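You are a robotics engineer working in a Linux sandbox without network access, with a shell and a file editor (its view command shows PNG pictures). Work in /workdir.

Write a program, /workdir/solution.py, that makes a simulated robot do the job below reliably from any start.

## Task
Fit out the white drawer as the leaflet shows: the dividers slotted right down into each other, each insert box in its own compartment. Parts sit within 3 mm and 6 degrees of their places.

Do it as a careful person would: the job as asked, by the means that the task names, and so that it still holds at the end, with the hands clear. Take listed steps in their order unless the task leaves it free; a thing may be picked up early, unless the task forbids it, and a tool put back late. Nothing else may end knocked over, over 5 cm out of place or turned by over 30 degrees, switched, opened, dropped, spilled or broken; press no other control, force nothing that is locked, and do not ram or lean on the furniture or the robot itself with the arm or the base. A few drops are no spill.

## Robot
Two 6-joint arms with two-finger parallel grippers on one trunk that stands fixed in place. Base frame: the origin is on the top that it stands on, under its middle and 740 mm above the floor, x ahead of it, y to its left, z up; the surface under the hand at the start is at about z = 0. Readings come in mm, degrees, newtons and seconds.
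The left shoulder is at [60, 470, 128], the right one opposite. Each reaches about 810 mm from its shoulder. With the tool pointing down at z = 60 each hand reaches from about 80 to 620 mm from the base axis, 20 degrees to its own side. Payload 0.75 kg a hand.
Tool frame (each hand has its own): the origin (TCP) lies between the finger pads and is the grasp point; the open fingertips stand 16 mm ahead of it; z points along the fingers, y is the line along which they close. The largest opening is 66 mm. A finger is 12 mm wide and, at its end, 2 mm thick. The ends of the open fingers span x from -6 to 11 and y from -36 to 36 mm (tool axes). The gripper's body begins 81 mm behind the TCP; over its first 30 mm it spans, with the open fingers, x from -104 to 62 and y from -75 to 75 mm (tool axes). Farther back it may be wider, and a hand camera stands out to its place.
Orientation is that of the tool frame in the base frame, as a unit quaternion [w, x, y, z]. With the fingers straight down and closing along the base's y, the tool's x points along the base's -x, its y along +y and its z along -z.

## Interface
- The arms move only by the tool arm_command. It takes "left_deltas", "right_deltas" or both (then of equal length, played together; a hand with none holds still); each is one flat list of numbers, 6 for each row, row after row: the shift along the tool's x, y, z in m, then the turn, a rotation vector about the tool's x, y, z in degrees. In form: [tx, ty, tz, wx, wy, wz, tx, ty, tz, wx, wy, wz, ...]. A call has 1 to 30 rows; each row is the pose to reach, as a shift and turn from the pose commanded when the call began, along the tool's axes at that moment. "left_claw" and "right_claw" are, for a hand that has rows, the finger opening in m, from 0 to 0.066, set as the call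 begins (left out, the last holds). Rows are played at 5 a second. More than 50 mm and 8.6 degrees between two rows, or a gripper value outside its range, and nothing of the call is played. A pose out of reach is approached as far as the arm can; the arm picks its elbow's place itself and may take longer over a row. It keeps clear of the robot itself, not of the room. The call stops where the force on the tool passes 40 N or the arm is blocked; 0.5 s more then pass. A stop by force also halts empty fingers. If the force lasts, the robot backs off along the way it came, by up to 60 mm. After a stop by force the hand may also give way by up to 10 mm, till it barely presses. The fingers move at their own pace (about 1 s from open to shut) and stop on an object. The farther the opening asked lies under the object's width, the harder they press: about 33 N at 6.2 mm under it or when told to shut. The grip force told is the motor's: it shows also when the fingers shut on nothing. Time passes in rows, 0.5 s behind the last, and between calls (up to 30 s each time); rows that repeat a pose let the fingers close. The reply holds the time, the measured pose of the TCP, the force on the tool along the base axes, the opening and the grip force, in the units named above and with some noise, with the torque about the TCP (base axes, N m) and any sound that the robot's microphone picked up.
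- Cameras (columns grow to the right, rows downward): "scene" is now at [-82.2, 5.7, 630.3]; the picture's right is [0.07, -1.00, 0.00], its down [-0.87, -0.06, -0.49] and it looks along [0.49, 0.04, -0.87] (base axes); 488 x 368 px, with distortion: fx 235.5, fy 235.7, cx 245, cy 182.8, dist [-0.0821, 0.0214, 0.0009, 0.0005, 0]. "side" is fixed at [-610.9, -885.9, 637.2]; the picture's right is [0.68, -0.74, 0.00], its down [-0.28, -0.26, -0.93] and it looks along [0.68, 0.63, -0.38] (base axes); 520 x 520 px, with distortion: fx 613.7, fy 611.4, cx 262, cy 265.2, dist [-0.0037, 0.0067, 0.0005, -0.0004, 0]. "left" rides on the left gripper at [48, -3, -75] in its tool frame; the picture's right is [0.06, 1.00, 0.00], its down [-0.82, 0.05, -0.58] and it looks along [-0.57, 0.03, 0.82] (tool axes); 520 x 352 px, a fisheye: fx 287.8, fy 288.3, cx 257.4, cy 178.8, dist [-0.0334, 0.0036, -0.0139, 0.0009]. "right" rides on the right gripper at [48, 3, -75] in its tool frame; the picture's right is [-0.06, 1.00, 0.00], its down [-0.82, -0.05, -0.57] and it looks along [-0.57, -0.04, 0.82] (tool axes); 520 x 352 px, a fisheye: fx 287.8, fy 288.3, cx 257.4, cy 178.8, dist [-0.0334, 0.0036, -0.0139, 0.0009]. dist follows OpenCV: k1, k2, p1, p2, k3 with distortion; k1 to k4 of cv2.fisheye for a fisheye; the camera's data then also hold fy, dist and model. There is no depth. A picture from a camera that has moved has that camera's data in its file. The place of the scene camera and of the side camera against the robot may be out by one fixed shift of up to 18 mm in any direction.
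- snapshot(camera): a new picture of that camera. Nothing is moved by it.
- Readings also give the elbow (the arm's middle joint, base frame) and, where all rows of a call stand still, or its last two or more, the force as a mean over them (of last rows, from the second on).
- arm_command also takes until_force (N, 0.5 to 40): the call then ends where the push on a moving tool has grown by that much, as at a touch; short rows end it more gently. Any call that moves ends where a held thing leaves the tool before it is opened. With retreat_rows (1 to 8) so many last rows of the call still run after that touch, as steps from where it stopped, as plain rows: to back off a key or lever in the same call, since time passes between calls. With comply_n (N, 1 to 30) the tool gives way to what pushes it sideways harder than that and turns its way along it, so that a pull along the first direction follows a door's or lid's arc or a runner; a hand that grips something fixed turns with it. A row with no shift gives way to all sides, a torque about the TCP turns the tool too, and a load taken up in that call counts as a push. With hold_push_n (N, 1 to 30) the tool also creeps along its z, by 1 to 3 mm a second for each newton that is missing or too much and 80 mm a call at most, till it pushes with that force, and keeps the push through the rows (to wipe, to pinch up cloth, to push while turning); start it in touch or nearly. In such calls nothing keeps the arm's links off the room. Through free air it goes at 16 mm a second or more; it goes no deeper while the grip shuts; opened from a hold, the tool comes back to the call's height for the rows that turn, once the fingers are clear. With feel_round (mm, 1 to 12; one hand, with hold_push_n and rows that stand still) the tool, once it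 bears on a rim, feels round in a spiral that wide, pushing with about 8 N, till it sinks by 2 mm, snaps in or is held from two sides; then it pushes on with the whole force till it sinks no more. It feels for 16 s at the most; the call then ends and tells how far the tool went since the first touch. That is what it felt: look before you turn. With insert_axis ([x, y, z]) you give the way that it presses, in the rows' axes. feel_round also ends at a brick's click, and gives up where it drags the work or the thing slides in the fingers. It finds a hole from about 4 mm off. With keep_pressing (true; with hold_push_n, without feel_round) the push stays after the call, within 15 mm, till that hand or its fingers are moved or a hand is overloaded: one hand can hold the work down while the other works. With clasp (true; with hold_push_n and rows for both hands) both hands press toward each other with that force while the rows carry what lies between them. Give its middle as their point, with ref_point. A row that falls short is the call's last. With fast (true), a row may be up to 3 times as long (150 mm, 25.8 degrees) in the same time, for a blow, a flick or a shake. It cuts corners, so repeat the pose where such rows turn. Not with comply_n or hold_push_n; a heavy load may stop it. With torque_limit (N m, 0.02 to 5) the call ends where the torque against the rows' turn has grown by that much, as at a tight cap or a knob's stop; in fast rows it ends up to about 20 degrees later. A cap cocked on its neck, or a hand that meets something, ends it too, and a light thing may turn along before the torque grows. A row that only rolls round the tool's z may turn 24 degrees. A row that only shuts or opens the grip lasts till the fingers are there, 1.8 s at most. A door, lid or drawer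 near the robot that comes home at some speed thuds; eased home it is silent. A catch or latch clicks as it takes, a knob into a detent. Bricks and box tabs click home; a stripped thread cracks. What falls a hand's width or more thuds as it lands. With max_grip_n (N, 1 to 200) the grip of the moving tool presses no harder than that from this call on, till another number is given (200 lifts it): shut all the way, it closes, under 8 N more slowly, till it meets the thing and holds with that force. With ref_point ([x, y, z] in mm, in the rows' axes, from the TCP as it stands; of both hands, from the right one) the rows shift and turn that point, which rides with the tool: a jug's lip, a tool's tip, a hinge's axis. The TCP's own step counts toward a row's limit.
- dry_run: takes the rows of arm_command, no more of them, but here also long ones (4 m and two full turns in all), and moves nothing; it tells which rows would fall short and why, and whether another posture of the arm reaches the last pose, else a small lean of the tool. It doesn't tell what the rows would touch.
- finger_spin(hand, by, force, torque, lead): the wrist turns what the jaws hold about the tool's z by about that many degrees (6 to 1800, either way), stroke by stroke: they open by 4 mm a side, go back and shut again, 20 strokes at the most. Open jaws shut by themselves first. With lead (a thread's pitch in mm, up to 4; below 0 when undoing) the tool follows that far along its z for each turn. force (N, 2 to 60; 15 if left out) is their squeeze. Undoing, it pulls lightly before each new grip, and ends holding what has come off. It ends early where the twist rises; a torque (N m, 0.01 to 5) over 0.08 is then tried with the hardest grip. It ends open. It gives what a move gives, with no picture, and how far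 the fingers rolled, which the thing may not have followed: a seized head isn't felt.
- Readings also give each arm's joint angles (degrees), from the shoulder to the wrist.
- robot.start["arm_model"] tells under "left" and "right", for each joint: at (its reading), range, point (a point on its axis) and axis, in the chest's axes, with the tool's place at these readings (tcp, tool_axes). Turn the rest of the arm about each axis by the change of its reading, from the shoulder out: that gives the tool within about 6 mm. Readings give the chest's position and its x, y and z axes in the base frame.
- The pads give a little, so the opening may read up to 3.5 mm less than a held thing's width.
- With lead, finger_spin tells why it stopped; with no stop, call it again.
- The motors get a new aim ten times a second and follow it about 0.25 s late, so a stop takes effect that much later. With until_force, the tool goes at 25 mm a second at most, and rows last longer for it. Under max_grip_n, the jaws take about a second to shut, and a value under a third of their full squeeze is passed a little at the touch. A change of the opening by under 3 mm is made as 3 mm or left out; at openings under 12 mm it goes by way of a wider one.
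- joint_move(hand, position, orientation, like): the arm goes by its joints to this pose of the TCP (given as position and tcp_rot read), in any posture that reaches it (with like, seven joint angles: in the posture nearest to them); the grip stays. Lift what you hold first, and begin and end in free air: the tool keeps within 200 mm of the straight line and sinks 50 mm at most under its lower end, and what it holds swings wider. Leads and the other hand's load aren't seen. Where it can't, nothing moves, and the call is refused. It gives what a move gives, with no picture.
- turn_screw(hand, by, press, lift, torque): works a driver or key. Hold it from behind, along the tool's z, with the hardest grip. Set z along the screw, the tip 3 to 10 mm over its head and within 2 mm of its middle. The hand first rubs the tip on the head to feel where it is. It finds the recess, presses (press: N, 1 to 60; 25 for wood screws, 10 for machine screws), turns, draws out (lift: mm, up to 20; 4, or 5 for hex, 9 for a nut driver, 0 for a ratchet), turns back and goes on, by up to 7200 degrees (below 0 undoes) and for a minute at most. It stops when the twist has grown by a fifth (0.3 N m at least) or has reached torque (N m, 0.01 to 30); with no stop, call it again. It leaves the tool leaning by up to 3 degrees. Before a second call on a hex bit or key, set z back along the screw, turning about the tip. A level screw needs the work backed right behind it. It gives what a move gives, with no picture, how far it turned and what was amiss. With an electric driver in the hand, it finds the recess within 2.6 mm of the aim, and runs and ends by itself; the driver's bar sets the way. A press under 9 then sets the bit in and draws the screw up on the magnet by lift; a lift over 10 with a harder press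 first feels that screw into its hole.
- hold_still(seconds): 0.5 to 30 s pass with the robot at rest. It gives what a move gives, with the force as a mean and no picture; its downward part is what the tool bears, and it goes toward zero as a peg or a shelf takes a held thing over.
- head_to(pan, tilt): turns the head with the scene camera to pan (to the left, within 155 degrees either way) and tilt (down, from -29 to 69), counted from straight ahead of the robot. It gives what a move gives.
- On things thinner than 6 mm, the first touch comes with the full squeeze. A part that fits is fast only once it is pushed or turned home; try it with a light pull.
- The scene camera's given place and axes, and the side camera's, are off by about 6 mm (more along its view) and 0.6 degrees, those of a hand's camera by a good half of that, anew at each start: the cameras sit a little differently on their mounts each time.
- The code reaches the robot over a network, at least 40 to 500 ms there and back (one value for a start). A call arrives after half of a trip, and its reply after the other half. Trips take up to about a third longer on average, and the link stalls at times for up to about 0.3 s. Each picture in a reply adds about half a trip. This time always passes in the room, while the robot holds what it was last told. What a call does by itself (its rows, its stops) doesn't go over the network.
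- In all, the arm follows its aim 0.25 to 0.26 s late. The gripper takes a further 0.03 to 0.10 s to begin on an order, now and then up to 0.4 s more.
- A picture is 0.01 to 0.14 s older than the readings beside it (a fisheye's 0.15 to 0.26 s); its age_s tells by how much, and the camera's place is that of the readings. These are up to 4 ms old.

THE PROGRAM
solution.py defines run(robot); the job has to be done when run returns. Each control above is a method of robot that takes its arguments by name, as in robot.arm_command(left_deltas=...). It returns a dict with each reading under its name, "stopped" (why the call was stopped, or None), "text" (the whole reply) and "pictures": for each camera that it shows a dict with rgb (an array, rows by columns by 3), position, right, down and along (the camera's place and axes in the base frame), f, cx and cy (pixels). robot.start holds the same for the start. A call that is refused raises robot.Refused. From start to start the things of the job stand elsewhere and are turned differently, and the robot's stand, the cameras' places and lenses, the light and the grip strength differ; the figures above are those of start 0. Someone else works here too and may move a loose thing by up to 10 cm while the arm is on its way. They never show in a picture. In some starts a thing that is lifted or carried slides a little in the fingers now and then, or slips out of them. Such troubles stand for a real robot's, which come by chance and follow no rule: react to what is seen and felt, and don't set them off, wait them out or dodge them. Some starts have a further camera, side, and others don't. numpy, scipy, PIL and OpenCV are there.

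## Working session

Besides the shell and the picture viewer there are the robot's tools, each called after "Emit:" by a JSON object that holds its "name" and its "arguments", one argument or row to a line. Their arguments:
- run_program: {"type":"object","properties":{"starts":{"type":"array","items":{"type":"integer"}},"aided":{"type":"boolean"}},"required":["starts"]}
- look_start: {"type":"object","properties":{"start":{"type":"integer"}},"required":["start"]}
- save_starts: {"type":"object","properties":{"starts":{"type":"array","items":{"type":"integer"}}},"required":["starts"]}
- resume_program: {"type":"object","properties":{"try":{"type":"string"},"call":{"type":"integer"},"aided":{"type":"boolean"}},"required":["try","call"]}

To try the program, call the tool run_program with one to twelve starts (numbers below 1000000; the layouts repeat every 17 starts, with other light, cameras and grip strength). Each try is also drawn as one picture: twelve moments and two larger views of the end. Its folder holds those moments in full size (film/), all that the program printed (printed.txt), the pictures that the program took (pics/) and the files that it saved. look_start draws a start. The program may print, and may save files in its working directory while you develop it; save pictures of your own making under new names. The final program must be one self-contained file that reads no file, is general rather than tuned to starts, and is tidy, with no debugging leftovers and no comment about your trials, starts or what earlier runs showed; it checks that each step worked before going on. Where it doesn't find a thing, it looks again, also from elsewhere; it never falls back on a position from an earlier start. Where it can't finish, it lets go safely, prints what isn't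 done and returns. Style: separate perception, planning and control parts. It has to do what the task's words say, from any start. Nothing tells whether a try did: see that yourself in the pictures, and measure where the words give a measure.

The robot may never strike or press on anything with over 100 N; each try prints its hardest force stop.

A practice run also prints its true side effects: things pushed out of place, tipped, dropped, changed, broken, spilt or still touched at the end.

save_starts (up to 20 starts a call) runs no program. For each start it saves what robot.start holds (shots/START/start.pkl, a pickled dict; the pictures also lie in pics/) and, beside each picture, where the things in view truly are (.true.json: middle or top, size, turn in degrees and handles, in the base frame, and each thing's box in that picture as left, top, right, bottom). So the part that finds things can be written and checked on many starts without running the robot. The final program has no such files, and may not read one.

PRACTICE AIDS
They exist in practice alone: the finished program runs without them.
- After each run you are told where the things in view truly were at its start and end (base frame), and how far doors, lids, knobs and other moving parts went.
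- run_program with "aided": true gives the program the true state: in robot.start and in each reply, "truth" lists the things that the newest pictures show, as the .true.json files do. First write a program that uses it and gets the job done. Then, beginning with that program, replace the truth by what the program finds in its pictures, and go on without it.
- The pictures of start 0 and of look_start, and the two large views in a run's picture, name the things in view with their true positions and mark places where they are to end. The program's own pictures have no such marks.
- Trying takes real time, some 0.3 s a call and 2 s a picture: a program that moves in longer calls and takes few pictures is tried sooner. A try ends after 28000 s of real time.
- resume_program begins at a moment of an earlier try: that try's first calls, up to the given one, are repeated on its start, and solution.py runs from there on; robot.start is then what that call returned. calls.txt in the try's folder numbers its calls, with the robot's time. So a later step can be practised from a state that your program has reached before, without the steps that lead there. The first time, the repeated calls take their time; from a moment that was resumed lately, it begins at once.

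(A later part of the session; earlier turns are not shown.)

Emit:
{"name": "run_program", "arguments": {
  "starts": [36,116,117,139,149,105,123,143],
  "aided": true
}}

```text
start 36: the program ran to its end; ended at 677 s after 402 calls; force stops 0; side effects: none; picture: runs/018_start36/film.png
truly, at the start (base frame, mm): white drawer middle [276.0, 54.0, 31.0], turned -106.0 degrees; long divider middle [243.0, 352.0, 29.0], turned -70.0 degrees; long divider middle [299.0, 372.0, 29.0], turned -70.0 degrees; short divider middle [160.0, -178.0, 29.0], turned -124.0 degrees; short divider middle [201.0, -206.0, 29.0], turned -124.0 degrees; short divider middle [242.0, -234.0, 29.0], turned -124.0 degrees; red insert box middle [461.0, 346.0, 30.0], turned -173.0 degrees; red insert box middle [455.0, -126.0, 30.0], turned 75.0 degrees; blue insert box middle [340.0, -206.0, 30.0], turned -160.0 degrees; blue insert box middle [427.0, 252.0, 30.0], turned 157.0 degrees; wide slotted holder middle [201.0, -206.0, 11.0], turned -124.0 degrees; leaflet middle [605.0, 34.0, 133.0], turned -90.0 degrees; short slotted holder middle [271.0, 362.0, 11.0], turned -70.0 degrees
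truly, at the end (base frame, mm): white drawer middle [276.0, 54.0, 31.0], turned -106.0 degrees; long divider middle [310.0, 44.0, 32.0], turned -106.0 degrees; long divider middle [259.0, 60.0, 32.0], turned -106.0 degrees; short divider middle [299.0, 104.0, 32.0], turned 163.0 degrees; short divider middle [270.0, 0.0, 32.0], turned 163.0 degrees; short divider middle [284.0, 52.0, 32.0], turned 163.0 degrees; red insert box middle [255.0, 145.0, 39.0], turned 164.0 degrees; red insert box middle [314.0, -41.0, 39.0], turned 72.0 degrees; blue insert box middle [224.0, 41.0, 39.0], turned 164.0 degrees; blue insert box middle [292.0, 79.0, 39.0], turned -105.0 degrees; short slotted holder middle [270.0, 362.0, 11.0], turned -71.0 degrees; wide slotted holder middle [201.0, -206.0, 11.0], turned -124.0 degrees
Trouble: stopped in row 7 (left hand): the held thing left the tool; the commanded pose is now the measured one
The drawer is fitted out.

start 116: the program ran to its end; ended at 1580 s after 456 calls; force stops 0; side effects: none; picture: runs/018_start116/film.png
truly, at the start (base frame, mm): white drawer middle [260.0, -48.0, 31.0], turned -88.0 degrees; long divider middle [160.0, 263.0, 29.0], turned -115.0 degrees; long divider middle [214.0, 237.0, 29.0], turned -115.0 degrees; short divider middle [184.0, -284.0, 29.0], turned -83.0 degrees; short divider middle [234.0, -278.0, 29.0], turned -83.0 degrees; short divider middle [283.0, -272.0, 29.0], turned -83.0 degrees; red insert box middle [310.0, 227.0, 30.0], turned 1.0 degrees; red insert box middle [373.0, -237.0, 30.0], turned 114.0 degrees; blue insert box middle [449.0, -342.0, 30.0], turned 160.0 degrees; blue insert box middle [366.0, 153.0, 30.0], turned 66.0 degrees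; wide slotted holder middle [234.0, -278.0, 11.0], turned -83.0 degrees; leaflet middle [533.0, -71.0, 133.0], turned -94.0 degrees; short slotted holder middle [187.0, 250.0, 11.0], turned -115.0 degrees
truly, at the end (base frame, mm): white drawer middle [260.0, -48.0, 31.0], turned -88.0 degrees; long divider middle [352.0, -166.0, 84.0], turned -27.0 degrees; long divider middle [319.0, -200.0, 59.0], turned -27.0 degrees; short divider middle [335.0, -184.0, 72.0], turned -135.0 degrees; short divider middle [380.0, -206.0, 52.0], turned -134.0 degrees; short divider middle [291.0, -160.0, 91.0], turned -134.0 degrees; red insert box middle [211.0, 32.0, 39.0], turned 92.0 degrees; red insert box middle [320.0, -126.0, 39.0], turned 176.0 degrees; blue insert box middle [215.0, -76.0, 39.0], turned -178.0 degrees; blue insert box middle [308.0, 10.0, 39.0], turned 16.0 degrees; short slotted holder middle [185.0, 251.0, 11.0], turned -116.0 degrees; wide slotted holder middle [232.0, -279.0, 11.0], turned -84.0 degrees
Trouble: stopped in row 4 (right hand): the held thing left the tool; the commanded pose is now the measured one
Trouble: stopped in row 12 (left hand): the held thing left the tool; the commanded pose is now the measured one
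Trouble: the drawer or the leaflet's plan is not found
Trouble: the drawer or the leaflet's plan is not found
Trouble: the blue insert box is not seen where it should be
Trouble: the drawer or the leaflet's plan is not found
Trouble: the drawer or the leaflet's plan is not found
line 1688, in travel
    self.follow(postures[1:], claw=claw)
    ~~~~~~~~~~~^^^^^^^^^^^^^^^^^^^^^^^^^
  File "solution.py", line 1673, in follow
    self.send(aims + aims[-1:] * 2, claw)
    ~~~~~~~~~^^^^^^^^^^^^^^^^^^^^^^^^^^^^
  File "solution.py", line 1654, in send
    reply = self.robot.arm_command(**options)
  File "solution.py", line 2189, in f
    if _tm.time()-_N.setdefault('t0',_tm.time())>_N.get('limit',1800): raise RuntimeError('dev time limit')
                                                                       ^^^^^^^^^^^^^^^^^^^^^^^^^^^^^^^^^^^^
RuntimeError: dev time limit

start 117: the program ran to its end; ended at 594 s after 361 calls; force stops 0; side effects: none; picture: runs/018_start117/film.png
truly, at the start (base frame, mm): white drawer middle [330.0, -37.0, 31.0], turned 88.0 degrees; long divider middle [201.0, 257.0, 29.0], turned -72.0 degrees; long divider middle [258.0, 276.0, 29.0], turned -72.0 degrees; short divider middle [89.0, -269.0, 29.0], turned -96.0 degrees; short divider middle [138.0, -274.0, 29.0], turned -96.0 degrees; short divider middle [188.0, -279.0, 29.0], turned -96.0 degrees; red insert box middle [481.0, 274.0, 30.0], turned -86.0 degrees; red insert box middle [350.0, -227.0, 30.0], turned -86.0 degrees; blue insert box middle [430.0, -266.0, 30.0], turned 82.0 degrees; blue insert box middle [344.0, 138.0, 30.0], turned -76.0 degrees; leaflet middle [549.0, 0.0, 133.0], turned -90.0 degrees; short slotted holder middle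 [229.0, 267.0, 11.0], turned -72.0 degrees; wide slotted holder middle [138.0, -274.0, 11.0], turned -96.0 degrees
truly, at the end (base frame, mm): white drawer middle [330.0, -41.0, 31.0], turned 87.0 degrees; long divider middle [349.0, -41.0, 32.0], turned -93.0 degrees; long divider middle [295.0, -40.0, 32.0], turned -93.0 degrees; short divider middle [325.0, 14.0, 32.0], turned 179.0 degrees; short divider middle [322.0, -40.0, 32.0], turned 179.0 degrees; short divider middle [320.0, -94.0, 32.0], turned 179.0 degrees; red insert box middle [273.0, 44.0, 39.0], turned -93.0 degrees; red insert box middle [372.0, -123.0, 39.0], turned -93.0 degrees; blue insert box middle [320.0, -68.0, 39.0], turned 177.0 degrees; blue insert box middle [378.0, -16.0, 39.0], turned -2.0 degrees; short slotted holder middle [230.0, 267.0, 11.0], turned -72.0 degrees; wide slotted holder middle [139.0, -274.0, 11.0], turned -96.0 degrees
The drawer is fitted out.

start 139: the program ran to its end; ended at 613 s after 394 calls; force stops 0; side effects: none; picture: runs/018_start139/film.png
truly, at the start (base frame, mm): white drawer middle [289.0, 36.0, 31.0], turned -99.0 degrees; long divider middle [199.0, 381.0, 29.0], turned -87.0 degrees; long divider middle [259.0, 384.0, 29.0], turned -87.0 degrees; short divider middle [158.0, -216.0, 29.0], turned -94.0 degrees; short divider middle [208.0, -220.0, 29.0], turned -94.0 degrees; short divider middle [258.0, -224.0, 29.0], turned -94.0 degrees; red insert box middle [362.0, 256.0, 30.0], turned -55.0 degrees; red insert box middle [352.0, -171.0, 30.0], turned -76.0 degrees; blue insert box middle [479.0, -281.0, 30.0], turned -38.0 degrees; blue insert box middle [532.0, 311.0, 30.0], turned -9.0 degrees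; leaflet middle [533.0, 11.0, 133.0], turned -89.0 degrees; wide slotted holder middle [208.0, -220.0, 11.0], turned -94.0 degrees; short slotted holder middle [229.0, 382.0, 11.0], turned -87.0 degrees
truly, at the end (base frame, mm): white drawer middle [289.0, 39.0, 31.0], turned -99.0 degrees; long divider middle [323.0, 33.0, 32.0], turned -99.0 degrees; long divider middle [270.0, 43.0, 32.0], turned -99.0 degrees; short divider middle [305.0, 91.0, 32.0], turned 169.0 degrees; short divider middle [297.0, 38.0, 32.0], turned 168.0 degrees; short divider middle [288.0, -15.0, 32.0], turned 170.0 degrees; red insert box middle [257.0, 127.0, 39.0], turned -8.0 degrees; red insert box middle [337.0, -51.0, 39.0], turned -9.0 degrees; blue insert box middle [239.0, 20.0, 39.0], turned -8.0 degrees; blue insert box middle [301.0, 66.0, 39.0], turned -100.0 degrees; short slotted holder middle [231.0, 383.0, 11.0], turned -87.0 degrees; wide slotted holder middle [208.0, -220.0, 11.0], turned -94.0 degrees
The drawer is fitted out.

start 149: the program ran to its end; ended at 799 s after 392 calls; force stops 0; side effects: none; picture: runs/018_start149/film.png
truly, at the start (base frame, mm): white drawer middle [292.0, -50.0, 31.0], turned -90.0 degrees; long divider middle [178.0, 249.0, 29.0], turned -91.0 degrees; long divider middle [238.0, 248.0, 29.0], turned -91.0 degrees; short divider middle [138.0, -255.0, 29.0], turned -108.0 degrees; short divider middle [186.0, -271.0, 29.0], turned -108.0 degrees; short divider middle [234.0, -286.0, 29.0], turned -108.0 degrees; red insert box middle [322.0, 292.0, 30.0], turned 21.0 degrees; red insert box middle [439.0, -137.0, 30.0], turned -113.0 degrees; blue insert box middle [446.0, -392.0, 30.0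], turned -88.0 degrees; blue insert box middle [399.0, 167.0, 30.0], turned -64.0 degrees; short slotted holder middle [208.0, 248.0, 11.0], turned -91.0 degrees; wide slotted holder middle [186.0, -271.0, 11.0], turned -108.0 degrees; leaflet middle [604.0, -91.0, 133.0], turned -89.0 degrees
truly, at the end (base frame, mm): white drawer middle [292.0, -50.0, 31.0], turned -90.0 degrees; long divider middle [327.0, -49.0, 32.0], turned -90.0 degrees; long divider middle [273.0, -49.0, 32.0], turned -90.0 degrees; short divider middle [300.0, -103.0, 32.0], turned -180.0 degrees; short divider middle [300.0, -49.0, 32.0], turned -180.0 degrees; short divider middle [300.0, 5.0, 32.0], turned -180.0 degrees; red insert box middle [246.0, 31.0, 39.0], turned 91.0 degrees; red insert box middle [354.0, -129.0, 39.0], turned 1.0 degrees; blue insert box middle [246.0, -76.0, 39.0], turned -90.0 degrees; blue insert box middle [301.0, -23.0, 39.0], turned -90.0 degrees; wide slotted holder middle [188.0, -272.0, 11.0], turned -108.0 degrees; short slotted holder middle [206.0, 249.0, 11.0], turned -90.0 degrees
Trouble: the blue insert box is not seen where it should be
Trouble: the blue insert box is not seen where it should be
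The drawer is fitted out.

start 105: the program ran to its end; ended at 709 s after 397 calls; force stops 0; side effects: none; picture: runs/018_start105/film.png
truly, at the start (base frame, mm): white drawer middle [289.0, 36.0, 31.0], turned -99.0 degrees; long divider middle [199.0, 381.0, 29.0], turned -87.0 degrees; long divider middle [259.0, 384.0, 29.0], turned -87.0 degrees; short divider middle [158.0, -216.0, 29.0], turned -94.0 degrees; short divider middle [208.0, -220.0, 29.0], turned -94.0 degrees; short divider middle [258.0, -224.0, 29.0], turned -94.0 degrees; red insert box middle [362.0, 256.0, 30.0], turned -55.0 degrees; red insert box middle [352.0, -171.0, 30.0], turned -76.0 degrees; blue insert box middle [479.0, -281.0, 30.0], turned -38.0 degrees; blue insert box middle [532.0, 310.0, 30.0], turned -9.0 degrees; wide slotted holder middle [208.0, -220.0, 11.0], turned -94.0 degrees; leaflet middle [533.0, 11.0, 133.0], turned -89.0 degrees; short slotted holder middle [229.0, 382.0, 11.0], turned -87.0 degrees
truly, at the end (base frame, mm): white drawer middle [287.0, 33.0, 31.0], turned -98.0 degrees; long divider middle [322.0, 29.0, 60.0], turned -98.0 degrees; long divider middle [269.0, 35.0, 61.0], turned -98.0 degrees; short divider middle [303.0, 85.0, 70.0], turned 172.0 degrees; short divider middle [296.0, 32.0, 60.0], turned 172.0 degrees; short divider middle [312.0, -45.0, 91.0], turned -139.0 degrees; red insert box middle [252.0, 121.0, 39.0], turned -8.0 degrees; red insert box middle [338.0, -57.0, 39.0], turned -8.0 degrees; blue insert box middle [238.0, 12.0, 39.0], turned -7.0 degrees; blue insert box middle [299.0, 60.0, 39.0], turned -98.0 degrees; short slotted holder middle [228.0, 383.0, 11.0], turned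 -87.0 degrees; wide slotted holder middle [207.0, -220.0, 11.0], turned -94.0 degrees; leaflet middle [533.0, 11.0, 133.0], turned -89.0 degrees
The drawer is fitted out.

start 123: the program ran to its end; ended at 972 s after 535 calls; force stops 0; side effects: none; picture: runs/018_start123/film.png
truly, at the start (base frame, mm): white drawer middle [300.0, 85.0, 31.0], turned -94.0 degrees; long divider middle [191.0, 382.0, 29.0], turned -109.0 degrees; long divider middle [248.0, 363.0, 29.0], turned -109.0 degrees; short divider middle [232.0, -196.0, 29.0], turned -67.0 degrees; short divider middle [278.0, -176.0, 29.0], turned -67.0 degrees; short divider middle [324.0, -156.0, 29.0], turned -67.0 degrees; red insert box middle [406.0, 361.0, 30.0], turned 44.0 degrees; red insert box middle [437.0, -103.0, 30.0], turned 58.0 degrees; blue insert box middle [431.0, -251.0, 30.0], turned -173.0 degrees; blue insert box middle [399.0, 279.0, 30.0], turned -110.0 degrees; wide slotted holder middle [278.0, -176.0, 11.0], turned -67.0 degrees; leaflet middle [599.0, 100.0, 133.0], turned -90.0 degrees; short slotted holder middle [219.0, 373.0, 11.0], turned -109.0 degrees
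truly, at the end (base frame, mm): white drawer middle [303.0, 81.0, 31.0], turned -93.0 degrees; long divider middle [338.0, 78.0, 32.0], turned -93.0 degrees; long divider middle [285.0, 81.0, 32.0], turned -93.0 degrees; short divider middle [308.0, 26.0, 32.0], turned 177.0 degrees; short divider middle [315.0, 134.0, 32.0], turned 177.0 degrees; short divider middle [312.0, 80.0, 32.0], turned -4.0 degrees; red insert box middle [263.0, 165.0, 39.0], turned 87.0 degrees; red insert box middle [361.0, -4.0, 39.0], turned 86.0 degrees; blue insert box middle [255.0, 56.0, 39.0], turned 176.0 degrees; blue insert box middle [313.0, 107.0, 39.0], turned 177.0 degrees; short slotted holder middle [220.0, 373.0, 11.0], turned -109.0 degrees; wide slotted holder middle [278.0, -176.0, 11.0], turned -67.0 degrees
Trouble: the red insert box is not seen where it should be
The drawer is fitted out.

start 143: the program ran to its end; ended at 627 s after 405 calls; force stops 0; side effects: none; picture: runs/018_start143/film.png
truly, at the start (base frame, mm): white drawer middle [280.0, -2.0, 31.0], turned -91.0 degrees; long divider middle [243.0, 298.0, 29.0], turned -70.0 degrees; long divider middle [300.0, 319.0, 29.0], turned -70.0 degrees; short divider middle [127.0, -241.0, 29.0], turned -117.0 degrees; short divider middle [172.0, -264.0, 29.0], turned -117.0 degrees; short divider middle [216.0, -287.0, 29.0], turned -117.0 degrees; red insert box middle [464.0, 280.0, 30.0], turned -163.0 degrees; red insert box middle [398.0, -216.0, 30.0], turned -79.0 degrees; blue insert box middle [442.0, -344.0, 30.0], turned 13.0 degrees; blue insert box middle [425.0, 98.0, 30.0], turned 176.0 degrees; short slotted holder middle [272.0, 309.0, 11.0], turned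 -70.0 degrees; leaflet middle [601.0, 7.0, 133.0], turned -91.0 degrees; wide slotted holder middle [172.0, -264.0, 11.0], turned -117.0 degrees
truly, at the end (base frame, mm): white drawer middle [280.0, -2.0, 31.0], turned -91.0 degrees; long divider middle [315.0, -2.0, 32.0], turned -91.0 degrees; long divider middle [261.0, -1.0, 32.0], turned -91.0 degrees; short divider middle [287.0, -56.0, 32.0], turned 179.0 degrees; short divider middle [289.0, 52.0, 32.0], turned 179.0 degrees; short divider middle [288.0, -2.0, 32.0], turned 179.0 degrees; red insert box middle [236.0, 79.0, 39.0], turned 179.0 degrees; red insert box middle [341.0, -82.0, 39.0], turned -1.0 degrees; blue insert box middle [234.0, -28.0, 39.0], turned -1.0 degrees; blue insert box middle [290.0, 24.0, 39.0], turned 89.0 degrees; short slotted holder middle [271.0, 309.0, 11.0], turned -70.0 degrees; wide slotted holder middle [171.0, -264.0, 11.0], turned -117.0 degrees
The drawer is fitted out.
```

```bash
cd /workdir; python dev/sum.py runs/018_start{105,116} | sed 's/<H[^>]*>/H/g' | cut -c1-330 | awk '/^##/{n=0} {n++; if(n<12) print}'; tail -22 runs/018_start105/log.txt | cut -c1-210
```

```text
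## runs/018_start105
[24 60s] long L s27 l0:aaa...| 38 16 -2 => -0.5 -0.6 -0.7 0.2 0.2 -0.0
[64 120s] long L s27 l0:aaaa....| 39/41 21 2/5 -1 => 0.6 0.5 -0.7 0.4 0.2 0.1
[111 190s] short R s0 l0:aa...| 37 17 0 => -0.1 -0.0 -0.3 -1.4 -0.0 -0.0
[149 253s] short R s0 l5:aa...| 38 20 0 => -0.4 -1.3 -0.2 -1.2 0.1 -0.1
[187 318s] short L s52 l20:aaaa H H..| 36 17 0 => -0.3 0.7 -0.0 0.6 -0.0 -0.2
[229 390s] red L s0 l0:aaaa..| 40 21 4 4 => 0.3 -0.5 -0.4 0.1 0.2 0.2
[273 455s] red R s0 l0:aaa..| 40 18 1 => 1.5 -0.0 -1.0 0.4 -0.7 0.7
[311 511s] blue L s0 l0: Ha Ha Ha H H. H| H 40 19 2 H => -0.7 0.8 -0.9 -0.8 0.2 0.1
[349 575s] blue R s0 l0: Ha Ha Ha Ha H. H| 41 19 1/3 H => -1.2 -0.2 -1.3 -0.0 -0.2 0.4 END 709s real 931.16
## runs/018_start116
[24 64s] long L s27 l0:aa.| 39 16 -2 => -0.6 -0.1 -0.9 0.5 0.2 0.2
[59 131s] long L s27 l0:aa..| 39 18 -1 => -0.5 -0.9 -1.1 -0.6 0.2 0.1
[95 202s] short R s0 l0:aa..| 36 19 -1 => -0.2 0.3 -0.3 0.1 0.0 -0.3
[132 277s] short R s0 l0:aa {141 STOP/SOUND stopped in row 4 (right hand): the held thing left the tool; the commanded pose is now the measured one None} {141 TROUBLE stopped in row 4 (right hand): the held thing left the tool; the commanded pose is now the measured one} H H H {153 ! found short [ 179.4 -284.6   28.1] 96.00 1.67
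[158 353s] short R s0 l0:aa...| 37 19 0 => 0.1 0.3 -0.3 0.1 -0.1 0.1
[196 429s] short R s0 l0:aa....| 38 19 0 => 0.5 0.4 -0.3 -0.1 0.0 -0.1
[237 509s] red R s0 l0:aa.| 40 19 1 => -0.1 -1.5 -1.0 -0.7 -0.2 0.7
[271 565s] red L s0 l0:aa.| 39 18 3 => 0.2 0.3 -0.1 -0.4 0.1 0.9
[306 629s] blue R s0 l0: H Ha Ha H H.| 40 20 2 H => 0.3 0.3 -0.8 0.2 0.3 -1.1
[342 707s] blue L s0 l0: H Ha Ha Ha H {356 STOP/SOUND stopped in row 12 (left hand): the held thing left the tool; the commanded pose is now the measured one None} {356 TROUBLE stopped in row 12 (left hand): the held thing left the tool; the commanded pose is now the measured one} {363 ! found blue [305.6   7.   37.5] 104.65 1.7
[373 624s]    inch [ 0.5 -0.3  1.3 -0.3 -0.1  0.2] 0.75
[375 624s] HARDLY 129 blue sup 0.80 all 0.93 blur 0.5; sup 0.80 all 0.94 blur 5.6; sup 0.81 all 0.94 blur 16.6; r[ 0.1  0.2 -0.2 -0.1  0.1  0. ] l[-0.1  0.  -0.   0.  -0.  -0. ] f [ 0.  -0.1 -0.2 -0.1 -0.1  0. 
[375 624s]   at [61.1 61.6] [ 0.9 -0.2 61.4 -0.3 -0.3  0.2] F [0.3 0.  1.1] grip [-1.2  0.4  6.2 -0.4  1.3 -0.8]
[375 624s]   lined up [ 0.9 -0.2  1.4 -0.3 -0.3  0.2] 0.99
[378 628s] LOOK 130 blue sup 0.88 all 0.94 blur 2.1; r[ 0.1 -0.1  0.4  0.1 -0.  -0.1] l[ 0.  0.  0.  0.  0. -0.] f [ 0.1  0.1 -0.2  0.1 -0.1  0. ]
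[378 628s]   at [40.7 40.9] [-0.4  0.1 40.8  0.2 -0.1 -0.1] F [-0.1 -0.   1.1] grip [-1.2  0.4  6.  -0.3  1.2 -0.8]
[381 631s] LOOK 131 blue sup 0.94 all 0.94 blur 2.1; r[ 0.1 -0.1 -0.1  0.   0.   0. ] l[ 0.  0.  0. -0.  0.  0.] f [ 0.   0.7 -0.   0.7 -0.1 -0. ]
[381 631s]   at [18.8 19.5] [-0.1  0.7 19.1  0.8 -0.1 -0.3] F [0.4 0.4 1.1] grip [-1.4  0.4  6.  -0.3  0.6 -0.8]
[384 634s] LOOK 132 blue sup 0.85 all 0.94 blur 2.1; r[ 0.1  0.2 -0.2 -0.  -0.   0. ] l[ 0.  0. -0.  0. -0. -0.] f [ 0.  -1.9  0.3 -2.  -0.   0. ]
[384 634s]   at [1.2 2.8] [-0.2 -1.4  2.  -1.9 -0.1 -0.2] F [0.9 0.9 2.1] grip [-0.9  0.4  6.4 -0.3  2.6 -0.8]
[389 646s] HARDLY 133 blue sup 0.71 all 0.56 blur 1.4; sup 0.73 all 0.56 blur 4.0; sup 0.70 all 0.56 blur 11.7; r[-0.2 -0.3  0.1 -0.   0.1  0. ] l[-0.1 -0.5 -0.  -0.1  0.   0. ] f [-0.8  0.3 -1.3 -0.  -0.2  0.9
[389 646s]   RELEASED [-1.4 -1.2] [-1.2 -0.2 -1.3 -0.  -0.2  0.4]
[392 658s] stock drawer 0.92 long holder 0.75 long 0.18 long 0.18 short holder 0.88 short 0.20 short 0.74 short 0.55 red 0.90 blue 0.48 red 0.80 blue 0.55 leaflet 0.00
[392 658s] search drawer 0.48 0.68
[392 658s] search long holder 0.63 0.75
[392 658s] found long holder [230.5 385.9  11. ] 93.17 0.00
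[394 673s] LOOK 134 short holder sup 0.94 all 0.94 blur 8.4; r[-0.3  0.2 -0.3 -0.1 -0.1  0.1] f [ 0.  0.  0.  0.  0. -0.]
[394 673s] search drawer 0.31 0.47
[397 709s] LOOK 135 long holder sup 0.97 all 0.97 blur 7.5; l[-0.6  0.1 -0.8  0.  -0.2  0.2] f [ 0.  -0.  -0.   0.  -0.   0.1]
[397 709s] search drawer 0.51 0.72
[397 709s] found drawer [290.4  36.4  31. ] -97.87 0.00
[397 709s] END real 931.16
```

```bash
cd /workdir && wc -l src/*.py && cat src/a_geom.py src/b_picture.py src/c_shapes.py
```

```text
   142 src/a_geom.py
    58 src/b_picture.py
   218 src/c_shapes.py
   316 src/d_fit.py
   108 src/e_hand.py
   265 src/f_survey.py
   203 src/g_world.py
   269 src/h_plan.py
   145 src/i_arm.py
   413 src/j_job.py
  2137 total
import itertools

import cv2
import numpy as np
from scipy import ndimage
from scipy.spatial.distance import cdist
from scipy.spatial.transform import Rotation

HANDS = ("left", "right")
X, Y, Z = np.eye(3)


# ======================================================================
# Geometry (millimetres; degrees where an angle is named, else radians)
# ======================================================================

def pose(position=(0, 0, 0), rotation=np.eye(3)):
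    T = np.eye(4)
    T[:3, :3], T[:3, 3] = rotation, position
    return T


def inverse(T):
    return pose(-T[:3, :3].T @ T[:3, 3], T[:3, :3].T)


def apply(T, points):
    return np.asarray(points, float) @ T[:3, :3].T + T[:3, 3]


def rotation_of(vector):
    return cv2.Rodrigues(np.asarray(vector, float))[0]


def vector_of(rotation):
    return Rotation.from_matrix(rotation).as_rotvec()


def turn(axis, degrees):
    return pose(rotation=rotation_of(axis * np.radians(degrees)))


def on_table(x, y, yaw, z=0.0):
    return pose((x, y, z)) @ turn(Z, yaw)


def above(T, height):
    return pose(Z * height) @ T


def backed(tool, distance):
    """A tool pose drawn back along the fingers."""
    return tool @ pose(-Z * distance)


def yaw_of(T):
    return np.degrees(np.arctan2(T[1, 0], T[0, 0]))


def tilt_of(T):
    return np.degrees(np.arccos(np.clip(T[2, 2], -1, 1)))


def nudge(T, step):
    """T shifted and turned by a 6-vector given in T's own axes."""
    return T @ pose(step[:3], rotation_of(step[3:]))


def offset(A, B):
    """The 6-vector for which nudge(A, vector) is B."""
    D = inverse(A) @ B
    return np.r_[D[:3, 3], vector_of(D[:3, :3])]


def gap(A, B):
    """Distance and angle (degrees) between two poses."""
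    step = offset(A, B)
    return np.linalg.norm(step[:3]), np.degrees(np.linalg.norm(step[3:]))


def unit(v):
    return v / np.maximum(np.linalg.norm(v, axis=-1, keepdims=True), 1e-9)


def spread(shift, degrees):
    """Standard deviations of a pose as a 6-vector."""
    return np.r_[np.ones(3) * shift, np.radians(np.ones(3) * degrees)]


class Chain:
    """Kinematics of one arm: waist, shoulder, elbow and a roll-pitch-roll wrist."""

    JOINTS = [0, 1, 3, 4, 5, 6]

    def __init__(self, model, chest):
        points = np.array(model["point"])[self.JOINTS] + chest
        at = np.radians(model["at"])[self.JOINTS]
        self.limits = np.radians(model["range"])[self.JOINTS]
        self.mirror = np.sign(model["axis"][0][2])
        self.shoulder = points[1]
        upper = points[2] - points[1]
        self.upper = np.linalg.norm(upper)
        self.fore = np.linalg.norm(points[4] - points[2])
        self.hand = np.linalg.norm(np.array(model["tcp"]) + chest - points[4])
        outward = rotation_of(Z * self.mirror * at[0]) @ X
        self.crook = np.arctan2(upper @ outward, upper[2]) - at[1]

    def frames(self, q):
        """Tool pose, and a point on and the direction of each joint axis."""
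        waist = rotation_of(Z * self.mirror * q[0])
        elbow = self.shoulder + waist @ rotation_of(Y * (q[1] + self.crook)) @ Z * self.upper
        fore = waist @ rotation_of(Y * (q[1] + q[2]))
        wrist = elbow + fore[:, 2] * self.fore
        rolled = fore @ rotation_of(Z * self.mirror * q[3])
        tool = rolled @ rotation_of(Y * q[4]) @ rotation_of(Z * self.mirror * q[5])
        points = np.array([self.shoulder, self.shoulder, elbow, wrist, wrist, wrist])
        axes = np.array([Z * self.mirror, waist[:, 1], waist[:, 1], fore[:, 2] * self.mirror,
                         rolled[:, 1], tool[:, 2] * self.mirror])
        return pose(wrist + tool[:, 2] * self.hand, tool), points, axes

    def forward(self, q):
        return self.frames(q)[0]

    def jacobian(self, q):
        """Shift and turn of the tool, in its own axes, for each joint."""
        T, points, axes = self.frames(q)
        return np.hstack([np.cross(axes, T[:3, 3] - points) @ T[:3, :3], axes @ T[:3, :3]]).T

    def solve(self, T):
        """Elbow-up joint angles for a tool pose, or None if it lies beyond the arm's length."""
        reach = T[:3, 3] - T[:3, 2] * self.hand - self.shoulder
        bend = (reach @ reach - self.upper ** 2 - self.fore ** 2) / (2 * self.upper * self.fore)
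        if abs(bend) > 1:
            return None
        bend = np.arccos(bend)
        waist = np.arctan2(reach[1], reach[0])
        lean = (np.arctan2(np.hypot(reach[0], reach[1]), reach[2])
                - np.arctan2(self.fore * np.sin(bend), self.upper + self.fore * np.cos(bend)))
        W = (rotation_of(Z * waist) @ rotation_of(Y * (lean + bend))).T @ T[:3, :3]
        return np.array([self.mirror * waist, lean - self.crook, bend + self.crook,
                         self.mirror * np.arctan2(W[1, 2], W[0, 2]), np.arccos(np.clip(W[2, 2], -1, 1)),
                         self.mirror * np.arctan2(W[2, 1], -W[2, 0])])


# ======================================================================
# Perception: pictures
# ======================================================================

class Picture:
    """A camera's picture with its lens model and the place that the robot gives for it."""

    FIELD = 1.03      # radians from the axis; beyond it a fisheye's picture is black

    def __init__(self, data):
        self.rgb = np.asarray(data["rgb"], np.float32)
        self.size = np.array(self.rgb.shape[1::-1])
        self.focal = np.array([data["f"], data.get("fy", data["f"])])
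        self.centre = np.array([data["cx"], data["cy"]])
        self.dist = np.asarray(data.get("dist", np.zeros(5)), float)
        self.fisheye = data.get("model") == "fisheye"
        u, _, vt = np.linalg.svd(np.c_[data["right"], data["down"], data["along"]])
        self.given = pose(data["position"], u @ vt)

    def project(self, points):
        """Pixels of points given in the camera's frame."""
        k = self.dist
        if self.fisheye:
            radius = np.maximum(np.hypot(points[..., 0], points[..., 1]), 1e-9)
            angle = np.arctan2(radius, points[..., 2])
            a = np.minimum(angle, 1.2) ** 2
            scale = angle * (1 + a * (k[0] + a * (k[1] + a * (k[2] + a * k[3])))) / radius
            return points[..., :2] * scale[..., None] * self.focal + self.centre
        x, y = np.moveaxis(points[..., :2] / np.maximum(points[..., 2:], 1.0), -1, 0)
        r = np.minimum(x * x + y * y, 4.0)
        scale = 1 + r * (k[0] + r * (k[1] + r * k[4]))
        return np.stack([x * scale + 2 * k[2] * x * y + k[3] * (r + 2 * x * x),
                         y * scale + 2 * k[3] * x * y + k[2] * (r + 2 * y * y)], -1) * self.focal + self.centre

    def rays(self, pixels):
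        """Unit directions, in the camera's frame, through pixels."""
        flat = (np.asarray(pixels, float).reshape(-1, 1, 2) - self.centre) / self.focal
        undistort = cv2.fisheye.undistortPoints if self.fisheye else cv2.undistortPoints
        flat = undistort(flat, np.eye(3), self.dist).reshape(np.shape(pixels))
        return unit(np.concatenate([flat, np.ones_like(flat[..., :1])], -1))

    def covers(self, pixels, margin=2):
        inside = np.all((pixels >= margin) & (pixels <= self.size - 1 - margin), -1)
        if self.fisheye:
            inside &= np.linalg.norm(pixels - self.centre, axis=-1) < self.FIELD * self.focal[0] * 0.94 - margin
        return inside


def sample(image, pixels, method=cv2.INTER_LINEAR):
    """Values of an image at pixels (any leading shape)."""
    shape = pixels.shape[:-1]
    count = int(np.prod(shape))
    grid = np.zeros((count // 512 + 1, 512, 2), np.float32)
    grid.reshape(-1, 2)[:count] = pixels.reshape(-1, 2)
    values = cv2.remap(image, grid, None, method, borderMode=cv2.BORDER_REPLICATE)
    return values.reshape((-1,) + image.shape[2:])[:count].reshape(shape + image.shape[2:])


# ======================================================================
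# Perception: what the things look like
# ======================================================================

TABLE, WHITE, PLY, FACE, OAK, GROOVE, RED, BLUE, PAPER, DARK_RED, DARK_BLUE = range(11)
# Warmth (red against blue), redness (red against green) and log brightness of each surface.
LOOKS = np.array([(-0.08, -0.035, -0.4), (0.0, 0.0, 0.0), (0.115, 0.04, 0.15), (0.24, 0.085, -0.25),
                  (0.29, 0.11, -0.2), (0.14, 0.05, -0.7), (0.5, 0.43, -0.95), (-0.41, -0.23, -0.95), (0.03, 0.01, 0.15),
                  (0.5, 0.43, -1.8), (-0.41, -0.23, -1.8)])

PITCH = 54.0            # from one compartment to the next
HALF_LENGTH, HALF_WIDTH = 105.0, 78.0       # inside of the drawer
FLOOR, RIM, FRONT_TOP, WALL, GROOVE_DEPTH = 9.0, 58.0, 62.0, 15.0, 5.0
HOLDER_FLOOR, HOLDER_TOP = 6.0, 22.0
BOARD, BOARD_HEIGHT, SLOT = 6.0, 45.0, 7.0
BOX, BOX_HEIGHT, BOX_WALL = 46.0, 60.0, 3.0
LONG_AT = (-PITCH / 2, PITCH / 2)
SHORT_AT = (-PITCH, 0.0, PITCH)


class Shape:
    """A union of blocks (x0, x1, y0, y1, z0, z1), each with a surface for its x, y and z faces.

    Its edges may be rounded, and it may taper to `foot` times its width at z = 0.
    """

    def __init__(self, blocks, rounding=0.0, foot=1.0):
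        bounds = np.array([block[:6] for block in blocks], float).reshape(-1, 3, 2)
        self.low, self.high = bounds[..., 0], bounds[..., 1]
        self.surfaces = np.array([np.broadcast_to(block[6], 3) for block in blocks])
        self.extent = np.array([self.low.min(0), self.high.max(0)])
        self.corners = np.array(list(itertools.product(*self.extent.T)))
        self.edges, self.bulges = map(np.array, zip(*self._creases(bounds)))
        self.rounding, self.foot, self.flare = rounding, foot, (1 - foot) / self.extent[1, 2]
        self.grain = 0.6 + rounding / 4        # how sharply its edges show
        self.edges *= foot / (1 - self.flare * self.edges[..., 2:])

    def _creases(self, bounds):
        """Each edge's ends and, where it is convex, the sum of its faces' normals."""
        cuts = [np.unique(bounds[:, axis]) for axis in range(3)]
        middles = np.stack(np.meshgrid(*[(c[1:] + c[:-1]) / 2 for c in cuts], indexing="ij"), -1)[..., None, :]
        solid = np.pad(((middles > self.low) & (middles < self.high)).all(-1).any(-1), 1).astype(int)
        for axis in range(3):
            u, v = (axis + 1) % 3, (axis + 2) % 3
            s = solid.transpose(u, v, axis)
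            quarters = np.array([s[1:, 1:], s[:-1, 1:], s[1:, :-1], s[:-1, :-1]])
            kind = np.tensordot([1, 2, 4, 8], quarters, 1) * (quarters.sum(0) % 2)
            for i, j in np.argwhere(kind.any(-1)):
                changes = np.flatnonzero(np.diff(kind[i, j]))
                for first, last in zip(changes, changes[1:]):
                    if kind[i, j, last]:
                        ends = np.empty((2, 3))
                        ends[:, u], ends[:, v], ends[:, axis] = cuts[u][i], cuts[v][j], cuts[axis][[first, last]]
                        bulge = np.zeros(3)
                        bulge[[u, v]] = {1: (-1, -1), 2: (1, -1), 4: (-1, 1), 8: (1, 1)}.get(kind[i, j, last], 0)
                        yield ends, bulge

    def cast(self, origin, rays):
        """Distance to, surface of and face axis of the first hit of each ray."""
        scale, growth = self.foot + self.flare * origin[2], self.flare * rays[:, 2]
        origin = origin / scale
        rays = rays - growth[:, None] * origin          # a projective map takes the taper out
        slopes = 1 / np.where(np.abs(rays) < 1e-9, 1e-9, rays)
        distance, surface, face = np.full(len(rays), np.inf), np.zeros(len(rays), int), np.zeros(len(rays), int)
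        a, b = (self.extent - origin)[:, None] * slopes
        near = np.flatnonzero(np.maximum(np.minimum(a, b).max(1), 0) <= np.maximum(a, b).min(1))
        slopes = slopes[near].T.astype(np.float32)[:, None]
        a, b = (np.array([self.low, self.high]) - origin).astype(np.float32).transpose(0, 2, 1)[..., None] * slopes
        entries = np.minimum(a, b)
        entry = entries.max(0)
        entry[(entry > np.maximum(a, b).min(0)) | (entry < 0)] = np.inf
        block, ray = entry.argmin(0), np.arange(len(near))
        distance[near], face[near] = entry[block, ray], entries[:, block, ray].argmax(0)
        surface[near] = self.surfaces[block, face[near]]
        hit = np.isfinite(distance)
        distance[hit] *= scale / (1 - growth[hit] * distance[hit])
        return distance, surface, face


def between_slots(half, slots, width=SLOT):
    """The stretches of -half..half that remain between slots."""
    cuts = [-half] + [at + side * width / 2 for at in slots for side in (-1, 1)] + [half]
    return list(zip(cuts[::2], cuts[1::2]))


def drawer_shape():
    """Origin under the middle of the inside; the front with its handle faces -y."""
    a, b, wall = HALF_LENGTH, HALF_WIDTH, (WHITE, WHITE, PLY)
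    blocks = [(-a - WALL, a + WALL, -b, b, 0, FLOOR, WHITE), (-a - WALL, a + WALL, b, b + WALL, 0, RIM, wall),
              (-126, 126, -b - WALL, -b, 0, FRONT_TOP, (PLY, WHITE, PLY)), (-40, 40, -b - 31, -b - WALL, 33, 43, OAK)]
    for side in (-1, 1):
        inner, groove, core, outer = side * (a + np.array([0, GROOVE_DEPTH, 10, WALL]))
        blocks.append((*sorted((groove, core)), -b, b, 0, RIM, (GROOVE, GROOVE, PLY)))
        blocks.append((*sorted((core, outer)), -b, b, 0, RIM, wall))
        blocks += [(*sorted((inner, groove)), *span, 0, RIM, (WHITE, GROOVE, PLY)) for span in between_slots(b, LONG_AT)]
    return Shape(blocks)


def divider_shape(length, slots, slots_up):
    """Origin in the middle of the lower edge, x along the board."""
    lower, upper = (0, BOARD_HEIGHT / 2), (BOARD_HEIGHT / 2, BOARD_HEIGHT)
    whole, cut = (lower, upper) if slots_up else (upper, lower)
    thick, wood = (-BOARD / 2, BOARD / 2), (GROOVE, FACE, PLY)
    return Shape([(-length / 2, length / 2, *thick, *whole, wood)]
                 + [(*span, *thick, *cut, wood) for span in between_slots(length / 2, slots)])


def holder_shape(length, width, slots):
    """Origin under the middle, x along the slots."""
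    along = (-length / 2, length / 2)
    return Shape([(*along, -width / 2, width / 2, 0, HOLDER_FLOOR, OAK)]
                 + [(*along, *span, HOLDER_FLOOR, HOLDER_TOP, OAK) for span in between_slots(width / 2, slots, 8)])


def box_shape(colour, inside):
    """Origin under the middle."""
    out, core, inner = BOX / 2 - np.array([0, 0.5, 1]) * BOX_WALL
    blocks = [(-out, out, -out, out, 0, 1, colour), (-inner, inner, -inner, inner, 1, BOX_WALL, inside)]
    for far, near, surfaces in ((out, core, colour), (core, inner, (inside, inside, colour))):
        for span in ((-far, -near), (near, far)):
            blocks += [(*span, -far, far, 1, BOX_HEIGHT, surfaces), (-far, far, *span, 1, BOX_HEIGHT, surfaces)]
    return Shape(blocks, rounding=1.8, foot=0.925)


HOLDER_SLOTS = {"long": (-30.0, 30.0), "short": (-50.0, 0.0, 50.0)}
SHEET_WIDTH, SHEET_HEIGHT, SHEET_LEAN = 420.0, 302.0, 30.0
# The layout of the leaflet (left, right, bottom, top, darkness): lettering, step numbers, part icons and pictures.
SHEET_PRINT = [(-196, -100, 277, 295, 0.7), (-92, 29, 277, 295, 0.7), (53, 183, 124, 138, 0.7),
               *[(x - 6, x + 6, z, z + 22, 1.0) for x, z in ((-195, 248), (-92, 248), (8, 248), (109, 248), (-193, 116))],
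               (-126, -104, 250, 267, 0.4), (178, 195, 247, 269, 1.0), (-124, -107, 114, 137, 1.0),
               *[(x - 40, x + 40, 168, 216, 0.35) for x in (-151, -50, 50, 151)],
               (-200, -100, 15, 105, 0.5), (-85, 35, 35, 110, 0.7), (64, 190, 22, 117, 0.45), (106, 147, 13, 22, 0.6)]
SHAPES = {"drawer": drawer_shape(),
          "long": divider_shape(218, SHORT_AT, True), "short": divider_shape(154, LONG_AT, False),
          "long holder": holder_shape(120, 100, HOLDER_SLOTS["long"]),
          "short holder": holder_shape(100, 140, HOLDER_SLOTS["short"]),
          "red": box_shape(RED, DARK_RED), "blue": box_shape(BLUE, DARK_BLUE),
          "leaflet": Shape([(-SHEET_WIDTH / 2, SHEET_WIDTH / 2, 0, 1, 0, SHEET_HEIGHT, PAPER)])}
DIVIDERS, BOXES = ("long", "short"), ("red", "blue")
PARTS = DIVIDERS + BOXES        # in the order of the leaflet's steps


def title_of(kind):
    return kind + " divider" * (kind in DIVIDERS) + " insert box" * (kind in BOXES)


class Frame:
    """A pose, in the world or riding on a parent frame; with a kind it is one of the things."""

    def __init__(self, local, parent=None, kind=None):
        self.local, self.parent, self.kind, self.fallen = local, parent, kind, False

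    @property
    def title(self):
        return title_of(self.kind)

    @property
    def shape(self):
        return SHAPES[self.kind]

    @property
    def world(self):
        return self.parent.world @ self.local if self.parent else self.local

    @property
    def middle(self):
        return apply(self.world, self.shape.extent.mean(0))

    def contains(self, point):
        inside = apply(inverse(self.world), point)
        return bool(np.all((inside > self.shape.extent[0]) & (inside < self.shape.extent[1])))

    def rides_on(self, frame):
        return self is frame or bool(self.parent and self.parent.rides_on(frame))

    def attach(self, parent):
        self.local = inverse(parent.world) @ self.world if parent else self.world
        self.parent = parent

    def basis(self):
        """The nudge that each of the frame's six unknowns causes."""
        return np.eye(6)

    def correct(self, step):
        self.local = nudge(self.local, step)


class Hand(Frame):
    """Where a tool truly is: the motors' angles plus their errors, which are its unknowns."""

    def __init__(self, name, chain):
        super().__init__(pose())
        self.name, self.chain = name, chain
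        self.motors, self.error, self.opening, self.force = np.zeros(6), np.zeros(6), 0.0, np.zeros(3)

    @property
    def joints(self):
        return self.motors + self.error

    def read(self, reply):
        """Takes over new readings; the finely told position refines the coarsely told angles."""
        angles = np.radians(reply[self.name + "_joint angles"])[Chain.JOINTS]
        T = self.chain.forward(angles)
        J = T[:3, :3] @ self.chain.jacobian(angles)[:3]
        miss = np.array(reply[self.name + "_position"]) - T[:3, 3]
        self.motors = angles + J.T @ np.linalg.solve(J @ J.T + 100 ** 2 * np.eye(3), miss)
        self.opening = reply[self.name + "_width"]
        self.force = np.array(reply.get(self.name + "_mean force", reply[self.name + "_ft_force"]))
        self.local = self.chain.forward(self.joints)

    def basis(self):
        return self.chain.jacobian(self.joints)

    def correct(self, step):
        self.error = self.error + step
        self.local = self.chain.forward(self.joints)
```

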